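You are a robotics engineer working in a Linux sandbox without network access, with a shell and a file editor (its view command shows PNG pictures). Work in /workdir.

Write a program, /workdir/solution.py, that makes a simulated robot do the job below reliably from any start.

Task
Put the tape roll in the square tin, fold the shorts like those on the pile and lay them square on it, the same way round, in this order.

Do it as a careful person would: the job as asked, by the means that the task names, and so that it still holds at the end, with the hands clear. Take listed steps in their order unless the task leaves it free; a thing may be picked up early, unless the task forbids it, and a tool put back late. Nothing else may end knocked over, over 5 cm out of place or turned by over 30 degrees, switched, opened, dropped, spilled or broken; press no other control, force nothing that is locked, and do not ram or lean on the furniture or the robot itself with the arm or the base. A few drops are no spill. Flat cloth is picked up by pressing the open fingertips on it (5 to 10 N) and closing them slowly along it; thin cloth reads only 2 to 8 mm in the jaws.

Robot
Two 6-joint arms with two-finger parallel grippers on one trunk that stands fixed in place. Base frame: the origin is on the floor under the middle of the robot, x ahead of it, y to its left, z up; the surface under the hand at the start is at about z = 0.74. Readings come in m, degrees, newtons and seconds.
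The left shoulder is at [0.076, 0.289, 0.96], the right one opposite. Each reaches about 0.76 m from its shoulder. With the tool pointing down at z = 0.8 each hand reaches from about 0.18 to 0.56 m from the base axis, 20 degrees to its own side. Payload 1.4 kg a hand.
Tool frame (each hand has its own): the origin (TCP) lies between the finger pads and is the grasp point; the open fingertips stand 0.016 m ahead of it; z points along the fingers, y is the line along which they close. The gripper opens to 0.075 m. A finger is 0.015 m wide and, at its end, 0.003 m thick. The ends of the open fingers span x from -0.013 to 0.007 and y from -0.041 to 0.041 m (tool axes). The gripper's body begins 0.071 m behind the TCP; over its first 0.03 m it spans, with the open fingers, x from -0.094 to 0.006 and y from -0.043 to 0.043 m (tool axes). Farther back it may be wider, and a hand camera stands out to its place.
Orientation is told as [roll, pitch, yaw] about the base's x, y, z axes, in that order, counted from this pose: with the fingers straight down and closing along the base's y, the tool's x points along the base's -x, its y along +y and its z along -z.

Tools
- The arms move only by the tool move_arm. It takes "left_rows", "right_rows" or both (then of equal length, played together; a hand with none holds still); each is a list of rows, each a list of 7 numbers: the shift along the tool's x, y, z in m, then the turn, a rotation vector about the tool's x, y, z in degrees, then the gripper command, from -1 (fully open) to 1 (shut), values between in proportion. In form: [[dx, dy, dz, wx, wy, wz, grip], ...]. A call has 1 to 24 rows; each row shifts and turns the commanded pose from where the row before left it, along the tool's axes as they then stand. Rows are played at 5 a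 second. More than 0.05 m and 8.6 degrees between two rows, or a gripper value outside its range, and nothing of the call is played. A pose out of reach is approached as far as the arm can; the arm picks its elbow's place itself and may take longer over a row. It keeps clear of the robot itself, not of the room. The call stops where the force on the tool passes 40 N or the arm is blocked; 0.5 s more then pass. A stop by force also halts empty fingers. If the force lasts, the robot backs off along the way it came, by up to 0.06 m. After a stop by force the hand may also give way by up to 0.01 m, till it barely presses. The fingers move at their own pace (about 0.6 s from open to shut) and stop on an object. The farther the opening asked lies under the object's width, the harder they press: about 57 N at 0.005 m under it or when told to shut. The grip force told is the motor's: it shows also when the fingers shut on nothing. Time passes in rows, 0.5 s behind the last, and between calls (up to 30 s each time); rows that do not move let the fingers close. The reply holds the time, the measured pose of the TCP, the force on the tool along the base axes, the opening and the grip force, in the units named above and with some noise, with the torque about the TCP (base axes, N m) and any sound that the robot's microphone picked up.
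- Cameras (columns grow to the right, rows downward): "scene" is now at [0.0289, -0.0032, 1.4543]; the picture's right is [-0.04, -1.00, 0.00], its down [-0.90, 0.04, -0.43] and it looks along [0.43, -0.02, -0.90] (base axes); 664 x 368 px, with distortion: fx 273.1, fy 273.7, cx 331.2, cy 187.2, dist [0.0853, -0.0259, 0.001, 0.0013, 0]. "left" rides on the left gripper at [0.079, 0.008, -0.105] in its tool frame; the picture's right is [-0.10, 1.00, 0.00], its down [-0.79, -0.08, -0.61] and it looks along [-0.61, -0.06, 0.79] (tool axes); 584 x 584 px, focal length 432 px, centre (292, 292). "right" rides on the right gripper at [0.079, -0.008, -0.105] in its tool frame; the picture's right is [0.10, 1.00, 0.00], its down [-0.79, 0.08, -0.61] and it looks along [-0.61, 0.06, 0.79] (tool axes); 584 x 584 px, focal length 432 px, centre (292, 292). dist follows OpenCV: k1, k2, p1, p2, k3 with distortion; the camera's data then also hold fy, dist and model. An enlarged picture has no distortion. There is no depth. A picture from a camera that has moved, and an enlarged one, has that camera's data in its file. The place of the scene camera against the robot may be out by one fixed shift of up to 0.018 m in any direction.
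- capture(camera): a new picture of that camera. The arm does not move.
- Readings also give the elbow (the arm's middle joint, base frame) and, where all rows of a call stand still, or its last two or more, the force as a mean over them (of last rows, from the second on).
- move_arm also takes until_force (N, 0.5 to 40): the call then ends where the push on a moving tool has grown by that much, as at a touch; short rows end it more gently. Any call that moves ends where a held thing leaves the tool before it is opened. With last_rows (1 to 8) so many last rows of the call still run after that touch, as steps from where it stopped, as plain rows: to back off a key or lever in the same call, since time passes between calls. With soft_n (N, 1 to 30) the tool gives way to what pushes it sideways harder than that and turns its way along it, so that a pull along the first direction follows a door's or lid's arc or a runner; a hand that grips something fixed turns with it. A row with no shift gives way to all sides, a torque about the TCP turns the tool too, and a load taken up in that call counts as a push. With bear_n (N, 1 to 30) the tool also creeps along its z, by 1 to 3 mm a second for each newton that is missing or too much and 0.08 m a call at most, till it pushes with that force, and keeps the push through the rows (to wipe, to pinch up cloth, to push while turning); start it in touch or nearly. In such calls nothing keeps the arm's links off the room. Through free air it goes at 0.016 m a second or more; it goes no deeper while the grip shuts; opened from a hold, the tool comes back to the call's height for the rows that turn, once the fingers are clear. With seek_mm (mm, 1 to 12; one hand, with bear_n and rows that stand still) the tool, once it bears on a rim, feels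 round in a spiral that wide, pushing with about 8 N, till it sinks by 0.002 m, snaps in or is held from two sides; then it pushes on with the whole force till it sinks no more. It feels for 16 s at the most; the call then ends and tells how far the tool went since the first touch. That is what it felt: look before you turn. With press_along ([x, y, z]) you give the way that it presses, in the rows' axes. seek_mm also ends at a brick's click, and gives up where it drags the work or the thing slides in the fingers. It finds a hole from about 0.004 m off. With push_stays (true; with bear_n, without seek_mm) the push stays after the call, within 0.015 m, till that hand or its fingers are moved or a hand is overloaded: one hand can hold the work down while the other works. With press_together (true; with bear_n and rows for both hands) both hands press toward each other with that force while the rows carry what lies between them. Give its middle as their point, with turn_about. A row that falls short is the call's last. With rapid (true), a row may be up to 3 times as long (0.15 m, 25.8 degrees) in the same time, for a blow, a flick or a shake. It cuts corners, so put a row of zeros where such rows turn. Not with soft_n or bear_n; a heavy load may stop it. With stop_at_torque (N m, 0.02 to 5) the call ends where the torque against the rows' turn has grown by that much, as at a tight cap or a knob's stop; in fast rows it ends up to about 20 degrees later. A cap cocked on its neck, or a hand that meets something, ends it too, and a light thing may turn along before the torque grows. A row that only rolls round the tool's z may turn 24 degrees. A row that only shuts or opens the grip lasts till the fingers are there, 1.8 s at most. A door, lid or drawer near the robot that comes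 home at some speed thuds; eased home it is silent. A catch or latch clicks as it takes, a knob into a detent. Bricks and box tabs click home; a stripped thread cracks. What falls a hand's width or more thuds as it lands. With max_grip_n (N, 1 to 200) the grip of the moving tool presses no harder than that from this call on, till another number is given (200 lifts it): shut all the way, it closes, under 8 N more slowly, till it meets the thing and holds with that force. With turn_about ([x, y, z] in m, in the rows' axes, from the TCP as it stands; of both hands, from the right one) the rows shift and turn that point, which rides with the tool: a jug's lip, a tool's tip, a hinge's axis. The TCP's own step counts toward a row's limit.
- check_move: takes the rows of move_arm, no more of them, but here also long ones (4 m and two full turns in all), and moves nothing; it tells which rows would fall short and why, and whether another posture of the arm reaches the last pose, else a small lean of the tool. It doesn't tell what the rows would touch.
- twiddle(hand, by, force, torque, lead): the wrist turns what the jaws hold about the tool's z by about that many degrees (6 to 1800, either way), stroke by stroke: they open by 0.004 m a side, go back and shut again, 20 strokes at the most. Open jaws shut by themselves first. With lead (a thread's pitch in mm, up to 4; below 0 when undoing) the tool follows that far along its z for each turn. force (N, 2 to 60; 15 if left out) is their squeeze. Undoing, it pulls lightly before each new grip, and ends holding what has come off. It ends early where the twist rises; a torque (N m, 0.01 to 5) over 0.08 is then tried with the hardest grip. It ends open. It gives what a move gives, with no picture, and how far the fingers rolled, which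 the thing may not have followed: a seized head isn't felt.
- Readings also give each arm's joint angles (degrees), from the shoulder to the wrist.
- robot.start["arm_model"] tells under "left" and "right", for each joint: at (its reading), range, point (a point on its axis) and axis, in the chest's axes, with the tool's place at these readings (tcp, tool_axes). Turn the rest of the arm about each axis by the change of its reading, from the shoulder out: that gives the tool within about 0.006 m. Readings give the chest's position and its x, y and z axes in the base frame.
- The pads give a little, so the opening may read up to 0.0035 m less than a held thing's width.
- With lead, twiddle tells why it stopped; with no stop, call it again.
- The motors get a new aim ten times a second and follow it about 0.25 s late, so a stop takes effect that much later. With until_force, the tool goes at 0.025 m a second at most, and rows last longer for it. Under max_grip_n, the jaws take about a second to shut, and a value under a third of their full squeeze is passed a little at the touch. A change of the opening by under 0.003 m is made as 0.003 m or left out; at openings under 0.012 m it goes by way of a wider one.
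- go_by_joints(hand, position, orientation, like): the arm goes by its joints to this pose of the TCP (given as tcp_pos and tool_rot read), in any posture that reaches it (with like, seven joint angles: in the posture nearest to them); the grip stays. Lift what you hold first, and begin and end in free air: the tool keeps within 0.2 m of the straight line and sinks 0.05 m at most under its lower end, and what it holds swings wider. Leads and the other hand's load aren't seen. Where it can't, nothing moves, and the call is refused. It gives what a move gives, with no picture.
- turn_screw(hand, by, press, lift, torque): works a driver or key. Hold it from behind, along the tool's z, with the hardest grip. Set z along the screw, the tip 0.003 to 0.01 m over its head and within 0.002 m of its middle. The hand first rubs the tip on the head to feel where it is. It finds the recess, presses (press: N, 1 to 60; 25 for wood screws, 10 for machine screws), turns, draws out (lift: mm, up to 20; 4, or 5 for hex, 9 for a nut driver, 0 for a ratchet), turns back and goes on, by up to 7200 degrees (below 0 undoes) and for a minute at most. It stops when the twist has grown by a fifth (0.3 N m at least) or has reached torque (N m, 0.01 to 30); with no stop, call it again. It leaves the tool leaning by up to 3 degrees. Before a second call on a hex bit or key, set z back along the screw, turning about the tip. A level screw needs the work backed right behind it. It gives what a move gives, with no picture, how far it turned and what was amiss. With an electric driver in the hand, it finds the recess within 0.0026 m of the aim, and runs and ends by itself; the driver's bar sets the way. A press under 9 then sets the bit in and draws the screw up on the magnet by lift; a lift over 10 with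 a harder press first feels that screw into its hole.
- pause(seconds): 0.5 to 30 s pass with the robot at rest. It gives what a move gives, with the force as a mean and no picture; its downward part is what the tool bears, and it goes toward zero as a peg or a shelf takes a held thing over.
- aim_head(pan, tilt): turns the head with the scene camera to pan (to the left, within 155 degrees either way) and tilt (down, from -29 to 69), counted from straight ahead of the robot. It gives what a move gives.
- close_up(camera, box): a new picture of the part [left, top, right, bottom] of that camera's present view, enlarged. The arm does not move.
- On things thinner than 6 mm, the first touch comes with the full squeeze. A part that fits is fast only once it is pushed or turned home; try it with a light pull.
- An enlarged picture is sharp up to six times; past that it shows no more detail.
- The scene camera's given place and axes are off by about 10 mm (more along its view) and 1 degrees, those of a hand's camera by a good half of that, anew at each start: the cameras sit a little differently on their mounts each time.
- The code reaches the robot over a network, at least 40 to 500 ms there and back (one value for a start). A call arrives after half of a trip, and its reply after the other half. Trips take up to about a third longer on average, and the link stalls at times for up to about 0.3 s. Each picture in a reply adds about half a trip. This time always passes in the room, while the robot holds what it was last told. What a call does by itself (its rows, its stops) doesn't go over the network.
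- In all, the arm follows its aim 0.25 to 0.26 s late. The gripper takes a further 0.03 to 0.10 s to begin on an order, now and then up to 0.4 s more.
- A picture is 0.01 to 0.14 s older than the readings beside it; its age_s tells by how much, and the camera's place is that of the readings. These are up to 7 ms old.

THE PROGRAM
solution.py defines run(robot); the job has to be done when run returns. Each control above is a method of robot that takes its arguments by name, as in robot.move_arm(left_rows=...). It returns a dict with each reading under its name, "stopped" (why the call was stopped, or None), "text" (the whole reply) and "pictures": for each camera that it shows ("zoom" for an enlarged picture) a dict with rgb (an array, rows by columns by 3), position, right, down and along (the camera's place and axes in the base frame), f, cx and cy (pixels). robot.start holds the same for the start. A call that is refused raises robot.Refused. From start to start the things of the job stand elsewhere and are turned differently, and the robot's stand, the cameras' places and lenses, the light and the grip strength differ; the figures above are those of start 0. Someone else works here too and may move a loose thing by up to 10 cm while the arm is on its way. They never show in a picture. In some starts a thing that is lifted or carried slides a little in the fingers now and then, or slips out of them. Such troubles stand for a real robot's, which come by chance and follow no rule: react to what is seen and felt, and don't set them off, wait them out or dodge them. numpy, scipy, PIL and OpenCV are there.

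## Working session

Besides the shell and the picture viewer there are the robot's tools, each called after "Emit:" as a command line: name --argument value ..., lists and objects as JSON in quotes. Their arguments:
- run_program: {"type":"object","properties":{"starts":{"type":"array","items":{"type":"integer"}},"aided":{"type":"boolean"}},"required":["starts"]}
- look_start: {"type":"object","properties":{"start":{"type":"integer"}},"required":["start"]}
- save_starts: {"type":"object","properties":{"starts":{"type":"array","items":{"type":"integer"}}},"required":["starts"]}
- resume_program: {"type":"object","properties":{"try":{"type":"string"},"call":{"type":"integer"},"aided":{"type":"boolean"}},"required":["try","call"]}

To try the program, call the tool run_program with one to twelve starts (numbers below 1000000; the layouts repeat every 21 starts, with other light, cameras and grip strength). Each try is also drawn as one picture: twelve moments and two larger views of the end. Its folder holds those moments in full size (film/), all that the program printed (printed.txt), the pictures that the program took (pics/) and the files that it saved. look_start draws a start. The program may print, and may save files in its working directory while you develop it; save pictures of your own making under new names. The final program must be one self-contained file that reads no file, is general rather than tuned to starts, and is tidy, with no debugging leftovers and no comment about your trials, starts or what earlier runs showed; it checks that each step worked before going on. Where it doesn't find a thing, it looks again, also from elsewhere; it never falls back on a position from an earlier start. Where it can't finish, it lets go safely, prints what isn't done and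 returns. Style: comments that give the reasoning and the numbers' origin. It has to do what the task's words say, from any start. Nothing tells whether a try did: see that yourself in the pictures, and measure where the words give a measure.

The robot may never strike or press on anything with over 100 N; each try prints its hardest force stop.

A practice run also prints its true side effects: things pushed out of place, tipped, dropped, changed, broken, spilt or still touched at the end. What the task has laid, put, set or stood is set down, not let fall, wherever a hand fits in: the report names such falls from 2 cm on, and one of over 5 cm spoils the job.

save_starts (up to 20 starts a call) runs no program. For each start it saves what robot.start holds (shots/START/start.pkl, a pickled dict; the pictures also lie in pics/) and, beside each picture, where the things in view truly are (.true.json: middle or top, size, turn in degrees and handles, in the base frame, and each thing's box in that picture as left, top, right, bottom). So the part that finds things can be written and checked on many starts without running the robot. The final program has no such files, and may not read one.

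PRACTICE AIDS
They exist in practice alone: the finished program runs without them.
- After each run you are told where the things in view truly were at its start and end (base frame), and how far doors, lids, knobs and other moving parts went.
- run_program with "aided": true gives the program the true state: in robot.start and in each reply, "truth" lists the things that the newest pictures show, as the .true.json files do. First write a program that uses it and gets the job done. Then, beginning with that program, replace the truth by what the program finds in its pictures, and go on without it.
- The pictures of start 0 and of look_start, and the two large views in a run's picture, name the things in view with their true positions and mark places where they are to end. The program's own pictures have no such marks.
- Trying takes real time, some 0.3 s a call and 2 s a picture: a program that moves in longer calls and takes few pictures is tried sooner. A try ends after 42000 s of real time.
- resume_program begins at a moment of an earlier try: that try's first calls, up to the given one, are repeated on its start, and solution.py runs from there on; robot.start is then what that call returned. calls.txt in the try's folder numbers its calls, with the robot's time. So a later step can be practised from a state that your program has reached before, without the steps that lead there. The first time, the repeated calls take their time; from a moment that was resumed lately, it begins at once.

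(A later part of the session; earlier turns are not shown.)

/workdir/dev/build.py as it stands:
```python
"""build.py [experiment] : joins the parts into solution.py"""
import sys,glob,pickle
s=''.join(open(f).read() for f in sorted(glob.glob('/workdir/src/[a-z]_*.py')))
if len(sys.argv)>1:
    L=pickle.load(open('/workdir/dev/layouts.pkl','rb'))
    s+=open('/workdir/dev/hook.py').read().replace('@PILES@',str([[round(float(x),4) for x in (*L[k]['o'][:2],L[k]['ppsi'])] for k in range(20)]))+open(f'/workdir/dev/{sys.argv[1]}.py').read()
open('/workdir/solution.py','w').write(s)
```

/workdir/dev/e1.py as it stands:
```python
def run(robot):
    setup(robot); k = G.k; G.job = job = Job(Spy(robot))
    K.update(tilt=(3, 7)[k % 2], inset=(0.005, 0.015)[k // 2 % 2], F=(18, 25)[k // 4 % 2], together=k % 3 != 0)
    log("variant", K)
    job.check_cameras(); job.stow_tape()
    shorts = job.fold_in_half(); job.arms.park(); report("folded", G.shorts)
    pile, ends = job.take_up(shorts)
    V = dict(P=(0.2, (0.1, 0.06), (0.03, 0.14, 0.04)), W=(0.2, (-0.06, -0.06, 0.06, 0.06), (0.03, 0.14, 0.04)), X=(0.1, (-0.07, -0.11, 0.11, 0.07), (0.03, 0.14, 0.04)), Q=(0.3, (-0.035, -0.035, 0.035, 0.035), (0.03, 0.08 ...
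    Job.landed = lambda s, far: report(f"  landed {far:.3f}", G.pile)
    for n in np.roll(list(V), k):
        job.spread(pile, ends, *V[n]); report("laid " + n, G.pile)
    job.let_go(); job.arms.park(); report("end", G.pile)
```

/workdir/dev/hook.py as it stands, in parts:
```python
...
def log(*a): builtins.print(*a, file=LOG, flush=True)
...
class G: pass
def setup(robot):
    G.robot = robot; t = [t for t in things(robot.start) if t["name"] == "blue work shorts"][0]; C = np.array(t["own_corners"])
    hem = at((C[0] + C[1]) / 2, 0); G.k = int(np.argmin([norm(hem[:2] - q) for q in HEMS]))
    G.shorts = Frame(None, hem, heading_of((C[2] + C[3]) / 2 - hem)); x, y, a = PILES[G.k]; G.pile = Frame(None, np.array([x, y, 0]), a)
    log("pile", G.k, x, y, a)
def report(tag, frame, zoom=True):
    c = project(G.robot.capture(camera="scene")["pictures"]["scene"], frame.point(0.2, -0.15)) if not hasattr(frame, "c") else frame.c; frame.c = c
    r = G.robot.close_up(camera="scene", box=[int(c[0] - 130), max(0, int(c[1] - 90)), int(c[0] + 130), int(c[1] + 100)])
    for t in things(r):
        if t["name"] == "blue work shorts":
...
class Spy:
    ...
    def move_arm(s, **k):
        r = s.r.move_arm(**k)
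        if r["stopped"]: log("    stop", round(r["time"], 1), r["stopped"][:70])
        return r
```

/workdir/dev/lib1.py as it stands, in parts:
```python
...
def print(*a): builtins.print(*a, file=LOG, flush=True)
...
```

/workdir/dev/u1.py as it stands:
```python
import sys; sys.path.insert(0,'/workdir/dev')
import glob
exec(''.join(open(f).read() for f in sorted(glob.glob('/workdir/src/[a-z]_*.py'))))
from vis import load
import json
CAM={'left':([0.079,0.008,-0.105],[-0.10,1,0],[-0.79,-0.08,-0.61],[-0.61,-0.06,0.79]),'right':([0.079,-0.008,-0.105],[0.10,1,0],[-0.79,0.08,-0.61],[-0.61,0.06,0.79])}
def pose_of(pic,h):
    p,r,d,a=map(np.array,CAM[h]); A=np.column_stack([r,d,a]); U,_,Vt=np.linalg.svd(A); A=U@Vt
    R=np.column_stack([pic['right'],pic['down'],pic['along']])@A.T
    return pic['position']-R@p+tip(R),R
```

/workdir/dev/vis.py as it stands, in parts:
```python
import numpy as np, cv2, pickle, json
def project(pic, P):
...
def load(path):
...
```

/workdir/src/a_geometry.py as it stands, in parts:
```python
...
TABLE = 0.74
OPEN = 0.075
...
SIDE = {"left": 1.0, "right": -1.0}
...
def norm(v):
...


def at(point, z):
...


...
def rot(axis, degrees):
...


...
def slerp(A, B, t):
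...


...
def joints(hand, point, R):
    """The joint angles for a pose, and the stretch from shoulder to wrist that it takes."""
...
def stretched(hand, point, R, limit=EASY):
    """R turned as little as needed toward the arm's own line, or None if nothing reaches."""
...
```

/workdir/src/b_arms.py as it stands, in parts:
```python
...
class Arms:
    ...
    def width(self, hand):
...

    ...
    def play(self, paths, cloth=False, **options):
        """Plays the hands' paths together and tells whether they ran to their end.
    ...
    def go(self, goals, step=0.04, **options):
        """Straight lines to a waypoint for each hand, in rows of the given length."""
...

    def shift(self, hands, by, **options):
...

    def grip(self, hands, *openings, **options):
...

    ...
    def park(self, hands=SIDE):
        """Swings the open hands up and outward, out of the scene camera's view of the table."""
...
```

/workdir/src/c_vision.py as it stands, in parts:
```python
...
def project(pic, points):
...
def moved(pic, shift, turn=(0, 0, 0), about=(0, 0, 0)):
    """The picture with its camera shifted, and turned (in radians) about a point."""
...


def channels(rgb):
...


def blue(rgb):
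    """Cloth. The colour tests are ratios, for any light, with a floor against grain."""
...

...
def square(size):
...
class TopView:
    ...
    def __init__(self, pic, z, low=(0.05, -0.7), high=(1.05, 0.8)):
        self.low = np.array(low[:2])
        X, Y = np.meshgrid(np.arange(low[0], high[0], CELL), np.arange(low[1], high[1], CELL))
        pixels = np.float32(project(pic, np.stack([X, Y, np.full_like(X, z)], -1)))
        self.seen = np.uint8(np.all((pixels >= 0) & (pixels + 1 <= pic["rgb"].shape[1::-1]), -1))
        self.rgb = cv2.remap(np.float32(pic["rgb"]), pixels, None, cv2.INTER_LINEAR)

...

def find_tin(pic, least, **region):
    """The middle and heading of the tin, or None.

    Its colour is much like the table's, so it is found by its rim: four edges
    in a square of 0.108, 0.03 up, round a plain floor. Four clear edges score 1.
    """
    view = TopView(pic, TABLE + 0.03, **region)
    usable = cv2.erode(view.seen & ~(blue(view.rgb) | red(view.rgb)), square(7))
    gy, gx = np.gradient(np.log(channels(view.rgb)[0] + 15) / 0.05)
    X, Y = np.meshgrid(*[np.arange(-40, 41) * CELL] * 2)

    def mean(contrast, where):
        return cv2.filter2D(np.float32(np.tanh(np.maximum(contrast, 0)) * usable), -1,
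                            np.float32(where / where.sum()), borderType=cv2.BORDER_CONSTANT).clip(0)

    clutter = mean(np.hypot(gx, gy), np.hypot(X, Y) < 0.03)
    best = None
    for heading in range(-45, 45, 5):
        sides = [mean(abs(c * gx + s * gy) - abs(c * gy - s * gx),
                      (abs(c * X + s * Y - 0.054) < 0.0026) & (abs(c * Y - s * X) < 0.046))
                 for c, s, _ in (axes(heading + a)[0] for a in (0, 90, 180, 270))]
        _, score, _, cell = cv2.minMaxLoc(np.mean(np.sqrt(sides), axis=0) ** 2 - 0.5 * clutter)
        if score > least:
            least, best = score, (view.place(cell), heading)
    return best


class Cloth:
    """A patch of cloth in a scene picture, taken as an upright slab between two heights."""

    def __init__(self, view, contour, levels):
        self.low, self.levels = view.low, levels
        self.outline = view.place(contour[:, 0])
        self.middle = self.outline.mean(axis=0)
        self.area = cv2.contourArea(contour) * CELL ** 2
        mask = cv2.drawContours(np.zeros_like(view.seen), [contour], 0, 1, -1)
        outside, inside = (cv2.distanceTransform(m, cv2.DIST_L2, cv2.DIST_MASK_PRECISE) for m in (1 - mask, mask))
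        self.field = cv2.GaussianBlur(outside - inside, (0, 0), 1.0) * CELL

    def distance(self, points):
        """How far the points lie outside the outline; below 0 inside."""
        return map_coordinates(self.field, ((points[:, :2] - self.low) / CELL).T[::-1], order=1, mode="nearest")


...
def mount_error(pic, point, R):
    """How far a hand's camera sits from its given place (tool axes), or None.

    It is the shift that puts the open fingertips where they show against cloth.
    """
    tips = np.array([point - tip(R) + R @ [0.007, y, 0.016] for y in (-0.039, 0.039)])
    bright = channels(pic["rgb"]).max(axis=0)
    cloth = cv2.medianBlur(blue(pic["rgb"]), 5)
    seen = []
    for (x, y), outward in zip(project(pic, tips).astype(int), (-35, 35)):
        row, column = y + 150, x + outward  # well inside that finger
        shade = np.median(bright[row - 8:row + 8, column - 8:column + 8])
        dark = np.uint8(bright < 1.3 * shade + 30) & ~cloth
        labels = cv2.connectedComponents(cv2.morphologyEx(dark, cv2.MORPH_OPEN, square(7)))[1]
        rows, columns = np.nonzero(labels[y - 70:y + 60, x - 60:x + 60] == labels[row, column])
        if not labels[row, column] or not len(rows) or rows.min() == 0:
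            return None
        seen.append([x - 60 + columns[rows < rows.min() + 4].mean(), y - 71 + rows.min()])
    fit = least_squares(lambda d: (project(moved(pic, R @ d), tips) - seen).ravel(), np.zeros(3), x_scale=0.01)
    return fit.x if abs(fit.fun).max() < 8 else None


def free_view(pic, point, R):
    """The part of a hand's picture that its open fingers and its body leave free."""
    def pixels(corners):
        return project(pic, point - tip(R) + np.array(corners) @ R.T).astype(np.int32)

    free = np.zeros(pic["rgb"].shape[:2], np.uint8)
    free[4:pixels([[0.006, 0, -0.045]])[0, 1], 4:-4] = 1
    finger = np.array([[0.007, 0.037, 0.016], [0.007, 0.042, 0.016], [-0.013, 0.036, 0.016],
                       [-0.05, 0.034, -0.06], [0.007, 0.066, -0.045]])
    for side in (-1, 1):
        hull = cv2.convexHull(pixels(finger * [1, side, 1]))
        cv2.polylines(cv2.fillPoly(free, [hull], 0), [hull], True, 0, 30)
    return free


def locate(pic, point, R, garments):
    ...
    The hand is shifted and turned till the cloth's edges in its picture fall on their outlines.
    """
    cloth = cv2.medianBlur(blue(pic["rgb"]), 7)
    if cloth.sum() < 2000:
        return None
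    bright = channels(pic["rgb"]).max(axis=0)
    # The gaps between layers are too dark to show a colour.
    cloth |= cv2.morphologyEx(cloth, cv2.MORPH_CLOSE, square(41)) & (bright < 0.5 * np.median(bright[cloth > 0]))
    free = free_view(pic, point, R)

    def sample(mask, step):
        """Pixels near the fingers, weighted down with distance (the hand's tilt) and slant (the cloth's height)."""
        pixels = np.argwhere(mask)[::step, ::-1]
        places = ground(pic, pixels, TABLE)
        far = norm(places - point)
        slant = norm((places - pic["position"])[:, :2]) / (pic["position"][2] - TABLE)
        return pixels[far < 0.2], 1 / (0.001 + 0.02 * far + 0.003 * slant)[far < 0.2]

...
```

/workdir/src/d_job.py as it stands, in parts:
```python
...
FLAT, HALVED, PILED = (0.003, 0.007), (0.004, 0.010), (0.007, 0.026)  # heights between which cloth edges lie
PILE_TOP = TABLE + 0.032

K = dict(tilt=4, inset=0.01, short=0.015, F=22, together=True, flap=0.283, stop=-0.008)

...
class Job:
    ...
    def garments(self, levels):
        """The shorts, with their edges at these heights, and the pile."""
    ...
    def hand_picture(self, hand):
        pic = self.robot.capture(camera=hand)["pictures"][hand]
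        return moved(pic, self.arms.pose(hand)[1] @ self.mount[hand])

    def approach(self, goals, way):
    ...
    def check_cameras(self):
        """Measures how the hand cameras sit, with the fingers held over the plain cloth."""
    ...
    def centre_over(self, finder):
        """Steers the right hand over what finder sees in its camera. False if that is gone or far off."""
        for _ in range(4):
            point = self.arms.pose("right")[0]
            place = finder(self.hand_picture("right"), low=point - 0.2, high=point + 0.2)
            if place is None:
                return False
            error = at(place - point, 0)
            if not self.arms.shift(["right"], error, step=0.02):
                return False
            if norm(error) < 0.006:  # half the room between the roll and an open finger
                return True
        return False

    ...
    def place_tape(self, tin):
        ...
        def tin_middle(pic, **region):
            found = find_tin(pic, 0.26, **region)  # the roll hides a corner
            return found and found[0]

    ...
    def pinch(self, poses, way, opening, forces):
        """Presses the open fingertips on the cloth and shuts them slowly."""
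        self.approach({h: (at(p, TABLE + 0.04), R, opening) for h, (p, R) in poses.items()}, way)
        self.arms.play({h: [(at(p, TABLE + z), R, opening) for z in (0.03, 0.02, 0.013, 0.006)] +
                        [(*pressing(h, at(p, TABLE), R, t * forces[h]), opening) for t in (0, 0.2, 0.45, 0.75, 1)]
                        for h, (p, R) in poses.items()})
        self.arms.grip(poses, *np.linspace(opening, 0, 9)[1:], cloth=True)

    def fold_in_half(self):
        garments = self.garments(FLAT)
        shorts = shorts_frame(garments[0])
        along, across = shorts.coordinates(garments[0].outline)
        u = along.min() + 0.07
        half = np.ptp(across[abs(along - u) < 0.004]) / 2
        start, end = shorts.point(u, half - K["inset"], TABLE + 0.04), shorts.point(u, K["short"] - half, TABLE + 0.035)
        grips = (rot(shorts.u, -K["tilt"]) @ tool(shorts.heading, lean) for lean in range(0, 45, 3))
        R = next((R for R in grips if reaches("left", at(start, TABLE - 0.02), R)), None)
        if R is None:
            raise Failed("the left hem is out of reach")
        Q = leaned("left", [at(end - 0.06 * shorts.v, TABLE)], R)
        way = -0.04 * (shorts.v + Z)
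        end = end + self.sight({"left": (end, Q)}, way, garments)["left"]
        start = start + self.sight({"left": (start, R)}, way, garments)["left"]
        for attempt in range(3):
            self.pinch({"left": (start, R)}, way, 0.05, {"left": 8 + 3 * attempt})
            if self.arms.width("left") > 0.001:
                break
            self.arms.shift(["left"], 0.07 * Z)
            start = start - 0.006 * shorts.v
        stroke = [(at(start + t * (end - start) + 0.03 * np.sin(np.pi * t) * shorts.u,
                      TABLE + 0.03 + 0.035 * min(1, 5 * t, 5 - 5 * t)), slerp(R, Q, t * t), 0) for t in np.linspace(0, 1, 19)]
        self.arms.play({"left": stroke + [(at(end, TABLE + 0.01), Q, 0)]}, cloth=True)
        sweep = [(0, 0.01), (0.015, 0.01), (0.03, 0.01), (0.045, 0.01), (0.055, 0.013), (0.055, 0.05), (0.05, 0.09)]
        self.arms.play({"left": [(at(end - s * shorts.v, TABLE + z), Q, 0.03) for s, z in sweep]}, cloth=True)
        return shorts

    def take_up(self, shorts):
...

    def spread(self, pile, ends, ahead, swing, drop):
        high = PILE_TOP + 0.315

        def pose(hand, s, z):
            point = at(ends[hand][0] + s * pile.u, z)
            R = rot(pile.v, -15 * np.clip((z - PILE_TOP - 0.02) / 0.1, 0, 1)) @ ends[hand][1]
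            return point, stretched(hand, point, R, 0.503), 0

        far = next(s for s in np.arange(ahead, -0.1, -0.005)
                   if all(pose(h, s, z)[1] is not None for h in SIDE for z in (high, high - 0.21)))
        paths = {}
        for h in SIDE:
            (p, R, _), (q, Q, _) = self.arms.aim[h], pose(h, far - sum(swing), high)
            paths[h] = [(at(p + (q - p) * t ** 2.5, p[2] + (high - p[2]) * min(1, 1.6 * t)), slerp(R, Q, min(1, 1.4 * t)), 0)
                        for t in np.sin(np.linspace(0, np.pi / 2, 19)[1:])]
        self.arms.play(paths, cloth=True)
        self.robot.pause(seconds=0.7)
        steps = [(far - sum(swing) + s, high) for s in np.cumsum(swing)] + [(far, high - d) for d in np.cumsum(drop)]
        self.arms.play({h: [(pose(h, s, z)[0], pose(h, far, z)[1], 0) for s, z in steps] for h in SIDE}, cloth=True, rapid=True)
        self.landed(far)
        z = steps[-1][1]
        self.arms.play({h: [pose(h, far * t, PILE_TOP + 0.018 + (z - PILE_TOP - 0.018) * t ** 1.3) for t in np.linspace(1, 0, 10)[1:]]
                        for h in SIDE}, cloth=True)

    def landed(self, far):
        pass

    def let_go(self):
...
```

View /workdir/z.png

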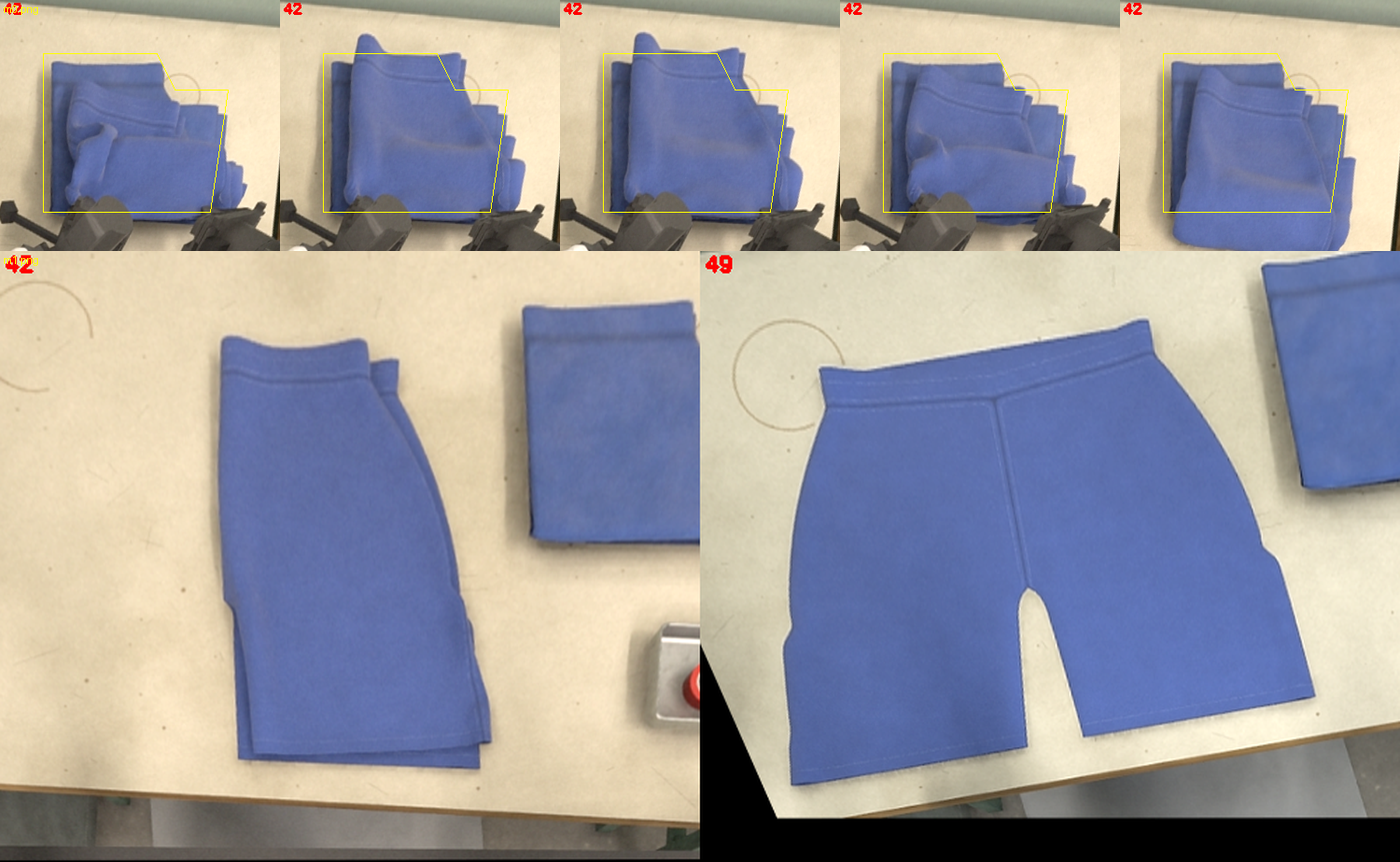

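```bash
cd /workdir && pkill -f "for n in" ; pkill -f opt.py; sleep 1; pkill -f opt.py; sleep 1; pkill -f opt.py; sleep 1; pkill -f opt.py; cp -r src /tmp/src_017; python - <<'E'
import re
s=open('src/c_vision.py').read()
a=s.index('    bright = channels(pic["rgb"]).max(axis=0)\n    cloth = cv2.medianBlur(blue(pic["rgb"]), 5)'); b=s.index('    fit = least_squares(lambda d: (project(moved')
s=s[:a]+'''    bright = channels(pic["rgb"]).max(axis=0)
    cloth = cv2.medianBlur(blue(pic["rgb"]), 5)
    if not cloth.any():
        return None
    dark = cv2.morphologyEx(np.uint8(bright < np.median(bright[cloth > 0])) & ~cloth, cv2.MORPH_OPEN, square(7))
    seen = []
    for corner in project(pic, tips).astype(int) - 80:  # a centimetre of error is about 30 pixels
        _, labels, stats, _ = cv2.connectedComponentsWithStats(dark[corner[1]:corner[1] + 200, corner[0]:corner[0] + 160])
        if len(stats) < 2:
            return None
        rows, columns = np.nonzero(labels == 1 + np.argmax(stats[1:, cv2.CC_STAT_AREA]))
        seen.append(corner + [columns[rows < rows.min() + 4].mean(), rows.min() - 1])
'''+s[b:]
s=s.replace('''def free_view(pic, point, R):
    """The part of a hand's picture that its open fingers and its body leave free."""''','''def free_view(pic, point, R, opening):
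    """The part of a hand's picture that its fingers and its body leave free."""''')
s=s.replace("[-0.05, 0.034, -0.06], [0.007, 0.066, -0.045]])\n","[-0.05, 0.034, -0.06], [0.007, 0.066, -0.045]]) - [0, (OPEN - opening) / 2, 0]\n")
s=s.replace("    free = free_view(pic, point, R)\n","    free = pic[\"free\"]\n")
s=s.replace('''        self.seen = np.uint8(np.all((pixels >= 0) & (pixels + 1 <= pic["rgb"].shape[1::-1]), -1))
''','''        self.seen = cv2.remap(pic.get("free", np.ones(pic["rgb"].shape[:2], np.uint8)), pixels, None, cv2.INTER_NEAREST)
''')
open('src/c_vision.py','w').write(s)
s=open('src/d_job.py').read()
s=s.replace('''        return moved(pic, self.arms.pose(hand)[1] @ self.mount[hand])
''','''        point, R = self.arms.pose(hand)
        pic = moved(pic, R @ self.mount[hand])
        return {**pic, "free": free_view(pic, point, R, self.arms.width(hand))}
''')
open('src/d_job.py','w').write(s)
E
cat > /tmp/a.py <<'E'
exec(open('/workdir/dev/u1.py').read())
for f in sorted(glob.glob('runs/017_start42/pics/01*_right.png'))+['runs/017_start42/pics/009_left.png','runs/017_start49/pics/009_left.png','runs/017_start49/pics/010_right.png']:
    pic=load(f); p,R=pose_of(pic,f.split('_')[-1][:-4]); print(f,mount_error(pic,p,R))
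for f in sorted(glob.glob('runs/017_start49/pics/0[25]*_right.png'))+sorted(glob.glob('runs/017_start42/pics/03*_right.png')):
    pic=load(f); p,R=pose_of(pic,'right'); pic['free']=free_view(pic,p,R,0.049); 
    print(f,p.round(3),[find_tin(pic,l,low=p-0.16,high=p+0.16) is not None for l in (0.15,0.2,0.26,0.3,0.35,0.4)],find_tin(pic,0.15,low=p-0.16,high=p+0.16))
E
python /tmp/a.py; cat dev/dry2.py; cat /tmp/o1.txt
```

```text
runs/017_start42/pics/010_right.png [-0.00259892  0.00631518  0.01362631]
runs/017_start42/pics/013_right.png [-0.00271353  0.00629182  0.01376462]
runs/017_start42/pics/017_right.png [-0.0026226   0.00630795  0.0136123 ]
runs/017_start42/pics/009_left.png [-0.00040641  0.00428662 -0.00264674]
runs/017_start49/pics/009_left.png [ 0.00660729 -0.00452615 -0.00152783]
runs/017_start49/pics/010_right.png [-0.00160514  0.00646002  0.00699366]
runs/017_start49/pics/027_right.png [ 0.456 -0.23   0.796] [True, True, True, False, False, False] (array([ 0.49967761, -0.2323082 ,  0.        ]), 15)
runs/017_start49/pics/029_right.png [ 0.577 -0.112  0.8  ] [False, False, False, False, False, False] None
runs/017_start49/pics/053_right.png [ 0.457 -0.227  0.792] [True, True, False, False, False, False] (array([ 0.4991646 , -0.23285663,  0.        ]), 20)
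runs/017_start49/pics/055_right.png [ 0.481 -0.227  0.8  ] [True, True, True, False, False, False] (array([ 0.50073864, -0.24319569,  0.        ]), 15)
runs/017_start49/pics/057_right.png [ 0.495 -0.24   0.803] [True, True, True, True, True, False] (array([ 0.49930084, -0.24208795,  0.        ]), 15)
runs/017_start42/pics/033_right.png [ 0.381 -0.381  0.795] [True, True, True, False, False, False] (array([ 0.37465001, -0.37346696,  0.        ]), -5)
runs/017_start42/pics/035_right.png [ 0.375 -0.377  0.792] [True, True, True, True, False, False] (array([ 0.3745557 , -0.36682965,  0.        ]), 0)
"""dry run of solution.py with a perfect robot and faked hand vision"""
import sys, json, pickle, glob, numpy as np, cv2
ns={}; exec(compile(open('solution.py').read(),'solution.py','exec'),ns)
from scipy.spatial.transform import Rotation as Rot
class Fake:
    class Refused(Exception): pass
    def __init__(s,k):
        s.start=pickle.load(open(f'shots/{k}/start.pkl','rb')); s.start['truth']=json.load(open(f'shots/{k}/pics/000_scene.true.json'))['things']
        s.start['pictures']['scene']=pickle.load(open(f'runs/013_start{k}/data.pkl','rb'))['park','scene']['pic'] if k>7 else pickle.load(open(f'runs/003_start{k+21}/views.pkl','rb'))['scene']['pictures']['scene']
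        s.r=dict(s.start); s.t=0; s.n=0; s.bad=[]
        s.P={h:(np.array(s.r[h+'_tcp_pos']),Rot.from_euler('xyz',s.r[h+'_tool_rot'],degrees=True).as_matrix()@ns['DOWN']) for h in ('left','right')}
    def move_arm(s,left_rows=None,right_rows=None,rapid=False,**kw):
        k=3 if rapid else 1; s.r=dict(s.r); s.n+=1
        for h,rows in (('left',left_rows),('right',right_rows)):
            if not rows: continue
            assert len(rows)<=24; p,R=s.P[h]
            for r in rows:
                assert np.linalg.norm(r[:3])<=0.05*k and np.linalg.norm(r[3:6])<=8.6*k and -1<=r[6]<=1,r
                p=p+R@r[:3]; R=R@Rot.from_rotvec(r[3:6],degrees=True).as_matrix()
                q,L=ns['joints'](h,p+ns['tip'](R),R)
                if L>0.514 or (abs(q[3:])>[88,88,118]).any():
                    import traceback; s.bad.append((h[0],[f.name for f in traceback.extract_stack() if f.name not in ('g','play','move_arm','run','<module>')][-3:],round(L,3),q[3:].round()))
            s.P[h]=(p,R); s.r[h+'_tcp_pos']=list(p); s.r[h+'_tool_rot']=list(Rot.from_matrix(R@ns['DOWN']).as_euler('xyz',degrees=True)); n=len(rows)
            if kw.get('max_grip_n'): s.tape=kw['max_grip_n']<100
            s.r[h+'_width']=max(0.049 if s.__dict__.get('tape') else 0.008,(1-rows[-1][6])*0.0375)
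        s.t+=0.2*n+0.8; s.r['time']=s.t
        return s.r
    def __getattr__(s,n): return lambda **kw: s.r
J=ns['Job']; ns['locate']=lambda pic,p,R,g:p+SH; ns['mount_error']=lambda *a:np.zeros(3); J.centre_over=lambda s,f:True
ft=ns['find_tape']; pt=J.place_tape; pi=J.pinch
def place(s,tin): pt(s,tin); ns['find_tape']=lambda pic,**k: tin[0]
def pinch(s,poses,*a,**k):
    r=pi(s,poses,*a,**k); pic=F.r['pictures']['scene']
    if not F.__dict__.get('half'):
        F.half=True; f=ns['shorts_frame'](max(ns['cloths'](pic,0.003,0.007),key=lambda c:c.area)); pic['rgb']=pic['rgb'].copy()
        cv2.fillPoly(pic['rgb'],[ns['project'](pic,[f.point(a,b) for a,b in ((0.05,0.005),(0.05,0.4),(-0.55,0.4),(-0.55,0.005))]).astype(np.int32)],(150,145,125))
    return r
J.place_tape=place; J.pinch=pinch
for k in sys.argv[2:] or range(20):
    SH=np.array(eval(sys.argv[1])); ns['find_tape']=ft; F=Fake(int(k)); ns['run'](F); print(k,'t',round(F.t),'calls',F.n,len(F.bad),{str(b[:2]):b[2:] for b in F.bad} or '')
59 2 -0.07 [0.185 0.092] [[-24, 29], [-11, 23], [-1, 27], [0, 12], [0, 4]]
59 2 -0.07 [0.186 0.092] [[-24, 29], [-11, 23], [-1, 27], [0, 12], [0, 5]]
39 3 -0.056 [0.19  0.107] [[-6, 29], [-19, 23], [-16, 36], [-7, 24], [0, 22], [0, 8]]
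```

```bash
cd /workdir && cat > /tmp/a.py <<'E'
exec(open('/workdir/dev/u1.py').read())
src=open('src/c_vision.py').read(); a=src.index('def find_tin'); b=src.index('class Cloth')
exec(src[a:b].replace('    return best','    return round(least,2),best and best[0][:2].round(3)'))
for f in sorted(glob.glob('runs/017_start4*/pics/0[1-5]*_right.png')):
    pic=load(f); p,R=pose_of(pic,'right'); pic['free']=free_view(pic,p,R,0.049)&free_view(pic,p,R,0.075) if int(f[-13:-10]) not in (27,29,53,55,57,33,35) else free_view(pic,p,R,0.049)
    print(f[9:],p.round(3),find_tin(pic,0.0,low=p-0.16,high=p+0.16))
E
python /tmp/a.py
```

```text
start42/pics/010_right.png [ 0.421 -0.026  0.787] (0.0, None)
start42/pics/013_right.png [ 0.373 -0.027  0.786] (0.0, array([ 0.231, -0.039]))
start42/pics/017_right.png [ 0.452 -0.03   0.786] (0.0, None)
start42/pics/024_right.png [ 0.389 -0.203  0.8  ] (0.09, array([ 0.397, -0.243]))
start42/pics/033_right.png [ 0.381 -0.381  0.795] (0.28, array([ 0.375, -0.373]))
start42/pics/035_right.png [ 0.375 -0.377  0.792] (0.31, array([ 0.375, -0.367]))
start49/pics/010_right.png [0.426 0.114 0.785] (0.01, array([0.436, 0.254]))
start49/pics/016_right.png [ 0.417 -0.108  0.801] (0.13, array([ 0.459, -0.11 ]))
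start49/pics/018_right.png [ 0.439 -0.105  0.797] (0.11, array([ 0.489, -0.105]))
start49/pics/027_right.png [ 0.456 -0.23   0.796] (0.28, array([ 0.5  , -0.232]))
start49/pics/029_right.png [ 0.577 -0.112  0.8  ] (0.05, array([ 0.629, -0.112]))
start49/pics/042_right.png [ 0.419 -0.115  0.801] (0.12, array([ 0.455, -0.113]))
start49/pics/044_right.png [ 0.447 -0.123  0.799] (0.12, array([ 0.493, -0.107]))
start49/pics/053_right.png [ 0.457 -0.227  0.792] (0.25, array([ 0.499, -0.233]))
start49/pics/055_right.png [ 0.481 -0.227  0.8  ] (0.28, array([ 0.501, -0.243]))
start49/pics/057_right.png [ 0.495 -0.24   0.803] (0.36, array([ 0.499, -0.242]))
```

```bash
cd /workdir && python - <<'E'
s=open('src/d_job.py').read()
s=s.replace("find_tin(pic, 0.26, **region)  # the roll hides a corner","find_tin(pic, 0.18, **region)  # the roll and the fingers hide half of the rim")
s=s.replace("low=point - 0.2, high=point + 0.2","low=point - 0.18, high=point + 0.18")
s=s.replace('''        self.arms.grip(poses, *np.linspace(opening, 0, 9)[1:], cloth=True)
''','''        if K["close"] == "rows":
            self.arms.grip(poses, *np.linspace(opening, 0, 9)[1:], cloth=True)
        else:
            self.arms.grip(poses, 0, cloth=True, max_grip_n=100)
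''')
s=s.replace('''            if self.arms.width("left") > 0.001:
                break
            self.arms.shift(["left"], 0.07 * Z)
            start = start - 0.006 * shorts.v
''','''            if self.arms.width("left") > 0.0027 or attempt == 2:
                break
            self.arms.go({"left": (at(start, TABLE + 0.004), R, 0)}, cloth=True)
            self.arms.play({"left": [(at(start, TABLE + z), R, 0.05) for z in (0.004, 0.004, 0.02, 0.07)]}, cloth=True)
            start = start - 0.004 * shorts.v
''')
s=s.replace('way, 0.05, {"left": 8 + 3 * attempt})','way, K["open"], {"left": K["F1"] + 3 * attempt})')
a=s.index("    def spread("); b=s.index("    def landed(")
s=s[:a]+'''    def spread(self, pile, ends, ahead, throw):
        span = norm(ends["left"][0] - ends["right"][0])

        def pose(hand, s, height, lead=0):
            point = at(ends[hand][0] + s * pile.u, PILE_TOP + height)
            if hand == "right":
                point += lead * pile.u + (span - np.sqrt(span ** 2 - lead ** 2)) * pile.v
            R = rot(pile.v, -15 * np.clip((height - 0.02) / 0.1, 0, 1)) @ ends[hand][1]
            turned = (stretched(hand, point, R, limit) for limit in (0.492, 0.497, 0.502, 0.506))
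            return point, next((Q for Q in turned if Q is not None), None), 0

        far = next(s for s in np.arange(ahead, -0.1, -0.005)
                   if all(pose(h, s + w[0], *w[1:])[1] is not None for h in SIDE for w in throw[::-1]))
        swing = {h: [(pose(h, far + s, height, lead)[0], pose(h, far, min(height, 0.2), lead)[1], 0) for s, height, lead in throw]
                 for h in SIDE}
        paths = {}
        for h in SIDE:
            (p, R, _), (q, Q, _) = self.arms.aim[h], swing[h][0]
            paths[h] = [(at(p + (q - p) * t ** 2.5, p[2] + (q[2] - p[2]) * min(1, 1.6 * t)), slerp(R, Q, min(1, 1.4 * t)), 0)
                        for t in np.sin(np.linspace(0, np.pi / 2, 19)[1:])]
        self.arms.play(paths, cloth=True)
        self.robot.pause(seconds=0.7)
        self.arms.play({h: swing[h][1:] for h in SIDE}, cloth=True, rapid=True)
        self.landed(far)
        _, height, lead = throw[-1]
        self.arms.play({h: [pose(h, far * t, 0.018 + (height - 0.018) * t ** 1.3, lead * t) for t in np.linspace(1, 0, 10)[1:]]
                        for h in SIDE}, cloth=True)

'''+s[b:]
s=s.replace("K = dict(tilt=4,","K = dict(close='rows', open=0.05, F1=8, tilt=4,")
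open('src/d_job.py','w').write(s)
s=open('dev/hook.py').read()
s=s.replace('''        r = s.r.move_arm(**k)
''','''        t = s.r.pause(seconds=0.5)["time"] if k.get("rapid") and getattr(G, "timing", 0) else None
        r = s.r.move_arm(**k)
        if t: log("    rapid", len(k["left_rows"]), round(r["time"] - t, 2))
''')
open('dev/hook.py','w').write(s)
E
cat > dev/e2.py <<'E'
V = dict(A=[(-.24, .31, 0), (-.11, .25, 0), (-.01, .275, 0), (0, .13, 0), (0, .045, 0)],
         L=[(-.24, .31, 0), (-.11, .25, 0), (-.01, .275, .025), (0, .135, .05), (0, .045, .05)],
         B=[(-.06, .31, 0), (-.19, .25, 0), (-.16, .365, 0), (-.07, .25, 0), (0, .22, 0), (0, .075, 0)],
         C=[(-.2, .315, 0), (-.1, .315, 0), (0, .315, 0), (0, .175, 0), (0, .05, 0)])
def run(robot):
    setup(robot); k = G.k; G.job = job = Job(Spy(robot)); rng = np.random.default_rng(k)
    K.update(tilt=(2, 6)[k % 2], inset=(0.008, 0.016)[k // 2 % 2], close=("rows", "one")[k // 4 % 2], F1=(8, 12)[k % 3 == 0], F=22, together=True)
    log("variant", K)
    job.check_cameras()
    for _ in range(2):
        shorts = job.fold_in_half(); job.arms.park(); report("folded", G.shorts)
        if job.garments(HALVED)[0].area < 0.2: break
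    pile, ends = job.take_up(shorts)
    Job.landed = lambda s, far: report(f"  landed {far:.3f}", G.pile)
    G.timing = 1
    for n in np.roll(list(V), k)[:3]:
        job.spread(pile, ends, 0.09, V[n]); report("laid " + n, G.pile)
    job.spread(pile, ends, 0.2, V["A"])
    G.timing = 0
    job.let_go(); job.arms.park(); report("end", G.pile)
E
sed -i 's/self.robot.pause(seconds=0.7)/pass/' src/d_job.py
python dev/build.py e2 && time python dev/dry2.py "0,0,0"
```

```text
0 t 101 calls 40 0 
1 t 100 calls 40 0 Traceback (most recent call last):
  File "/workdir/dev/dry2.py", line 40, in <module>
    SH=np.array(eval(sys.argv[1])); ns['find_tape']=ft; F=Fake(int(k)); ns['run'](F); print(k,'t',round(F.t),'calls',F.n,len(F.bad),{str(b[:2]):b[2:] for b in F.bad} or '')
                                                                        ~~~~~~~~~^^^
  File "solution.py", line 875, in run
    job.spread(pile, ends, 0.09, V[n]); report("laid " + n, G.pile)
    ~~~~~~~~~~^^^^^^^^^^^^^^^^^^^^^^^^
  File "solution.py", line 786, in spread
    far = next(s for s in np.arange(ahead, -0.1, -0.005)
               if all(pose(h, s + w[0], *w[1:])[1] is not None for h in SIDE for w in throw[::-1]))
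StopIteration

real	0m5.415s
user	0m5.191s
sys	0m0.713s
```

```bash
cd /workdir && cat > dev/e2b.py <<'E'
V = dict(A=[(-.24, .31, 0), (-.11, .25, 0), (-.01, .275, 0), (0, .13, 0), (0, .045, 0)],
         L=[(-.24, .31, 0), (-.11, .25, 0), (-.01, .275, .025), (0, .135, .05), (0, .045, .05)])
def run(robot):
    setup(robot); k = G.k; G.job = job = Job(Spy(robot))
    shorts = job.fold_in_half(); pile, ends = job.take_up(shorts)
    out=[]
    for h in SIDE:
        for z in (0.31,0.275,0.13,0.045):
            R = rot(pile.v, -15 * np.clip((z - 0.02) / 0.1, 0, 1)) @ ends[h][1]
            ok=[s for s in np.arange(-0.25,0.31,0.01) if stretched(h,at(ends[h][0]+s*pile.u,PILE_TOP+z),R,0.506) is not None]
            out.append(f"{min(ok)*100:.0f}..{max(ok)*100:.0f}")
    p=at(ends['right'][0]-0.15*pile.u,PILE_TOP+0.31)
    print(out, pile.origin[:2].round(2), round(pile.heading), joints('right',p,rot(pile.v,-15)@ends['right'][1])[0].round(),end=' ')
E
python dev/build.py e2b && python dev/dry2.py "0,0,0"
```

```text
['-25..15', '-25..15', '-25..16', '-25..14', '-24..31', '-24..31', '-14..31', '-14..31'] [ 0.51 -0.17] 2 [ -47.  -32.  132.   38.   64. -127.] 0 t 50 calls 22 0 
['-25..23', '-25..24', '-25..24', '-25..23', '-23..31', '-23..31', '-7..31', '-8..31'] [ 0.5  -0.06] 0 [ -7. -59. 145.  25.  28. -93.] 1 t 50 calls 22 0 
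['-25..29', '-25..29', '-25..30', '-25..28', '-13..31', '-13..31', '-25..31', '-25..31'] [ 0.41 -0.11] 0 [-76. -37. 131. 113.  69. 159.] 2 t 51 calls 22 0 
['-25..23', '-25..24', '-25..24', '-25..23', '-17..31', '-17..31', '-25..31', '-7..31'] [ 0.43 -0.17] 2 [-71. -25. 125.  91.  72. 175.] 3 t 52 calls 22 0 
['-25..18', '-25..19', '-25..19', '-25..18', '-25..31', '-25..31', '-8..31', '-10..31'] [ 0.55 -0.04] -11 [ 31. -51. 144.  16. -18. -76.] 4 t 49 calls 22 0 
['-25..23', '-25..23', '-25..23', '-25..22', '-22..31', '-22..31', '-25..31', '-25..31'] [ 0.5  -0.04] -14 [ 62. -55. 142.  31. -49. -60.] 5 t 50 calls 22 0 
['-25..13', '-25..14', '-25..14', '-25..12', '-25..28', '-25..28', '-25..29', '-25..28'] [ 0.51 -0.22] 15 [ -51.   -9.  121.   26.   71. -130.] 6 t 50 calls 22 0 
['-25..21', '-25..22', '-25..22', '-25..21', '-25..24', '-25..24', '-22..25', '-22..23'] [ 0.56 -0.01] 10 [ -13.  -22.  131.   11.   57. -104.] 7 t 48 calls 22 0 
['-25..20', '-25..21', '-25..21', '-25..20', '-25..20', '-25..20', '-25..20', '-25..19'] [0.58 0.02] 13 [  -9.  -13.  125.    6.   54. -102.] 8 t 49 calls 22 0 
['-25..29', '-25..30', '-25..31', '-25..29', '-17..31', '-17..31', '-6..31', '-5..31'] [ 0.36 -0.22] 11 [-87. -14. 123. 102.  74. 155.] 9 t 52 calls 22 0 
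['-25..25', '-25..26', '-25..26', '-25..25', '-21..31', '-21..31', '-11..31', '-11..31'] [ 0.47 -0.1 ] 6 [ -44.  -41.  135.   45.   65. -128.] 10 t 50 calls 22 0 
['-25..28', '-25..29', '-25..29', '-25..28', '-24..31', '-24..31', '-14..31', '-14..31'] [ 0.48 -0.06] 12 [ -31.  -35.  134.   35.   64. -122.] 11 t 50 calls 22 0 
['-25..8', '-25..9', '-25..9', '-25..8', '-25..26', '-25..26', '-18..26', '-20..25'] [ 0.66 -0.05] -15 [ 18. -30. 139.  -2.  -2. -79.] 12 t 49 calls 22 0 
['-25..28', '-25..29', '-25..30', '-25..28', '-25..31', '-25..31', '-17..31', '-17..31'] [ 0.44 -0.18] 19 [ -56.  -17.  125.   45.   75. -146.] 13 t 51 calls 22 0 
['-25..22', '-25..22', '-25..23', '-25..21', '-25..31', '-25..31', '-16..31', '-16..30'] [ 0.49 -0.14] 11 [ -45.  -22.  125.   45.   69. -139.] 14 t 50 calls 22 0 
['-25..20', '-25..21', '-25..21', '-25..20', '-17..31', '-18..31', '-25..31', '-7..31'] [ 0.4  -0.24] 5 [-84. -17. 123.  95.  75. 163.] 15 t 51 calls 22 0 
['-25..25', '-25..26', '-25..26', '-25..24', '-12..31', '-12..31', '-25..31', '-2..31'] [ 0.4  -0.16] -2 [-90. -27. 130. 123.  63. 138.] 16 t 51 calls 22 0 
['-25..26', '-25..27', '-25..27', '-25..26', '-15..31', '-15..31', '-25..31', '-5..31'] [ 0.42 -0.14] 2 [-72. -33. 129. 104.  70. 166.] 17 t 51 calls 22 0 
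['-25..15', '-25..15', '-25..16', '-25..14', '-25..30', '-25..30', '-17..31', '-17..30'] [ 0.51 -0.18] 7 [ -50.  -19.  124.   42.   69. -138.] 18 t 50 calls 22 0 
['-25..16', '-25..17', '-25..17', '-25..16', '-25..20', '-25..21', '-21..21', '-23..20'] [0.62 0.03] 3 [ 14. -21. 133.  -3.  14. -86.] 19 t 49 calls 22 0 
```

```bash
cd /workdir && sed -i 's/job.spread(pile, ends, 0.09, V\[n\])/job.spread(pile, ends, 0.11 if k not in (2, 16, 17, 3, 9, 15) else 0.15, V[n])/' dev/e2.py && python dev/build.py e2 && time python dev/dry2.py "0,0,0" 2>&1 | tr '\n' ';'
```

```text
0 t 101 calls 40 0 ;1 t 100 calls 40 0 ;2 t 101 calls 40 0 ;3 t 103 calls 40 0 ;4 t 96 calls 40 0 ;5 t 97 calls 40 0 ;6 t 100 calls 41 0 ;7 t 96 calls 40 0 ;8 t 99 calls 40 0 ;9 t 103 calls 40 0 ;10 t 101 calls 40 0 ;11 t 100 calls 40 0 ;12 t 98 calls 41 0 ;13 t 99 calls 40 0 ;14 t 97 calls 40 0 ;15 t 100 calls 40 0 ;16 t 102 calls 40 0 ;17 t 101 calls 40 0 ;18 t 101 calls 40 0 ;19 t 98 calls 40 0 ;
real	0m28.646s
user	0m26.102s
sys	0m4.627s
```

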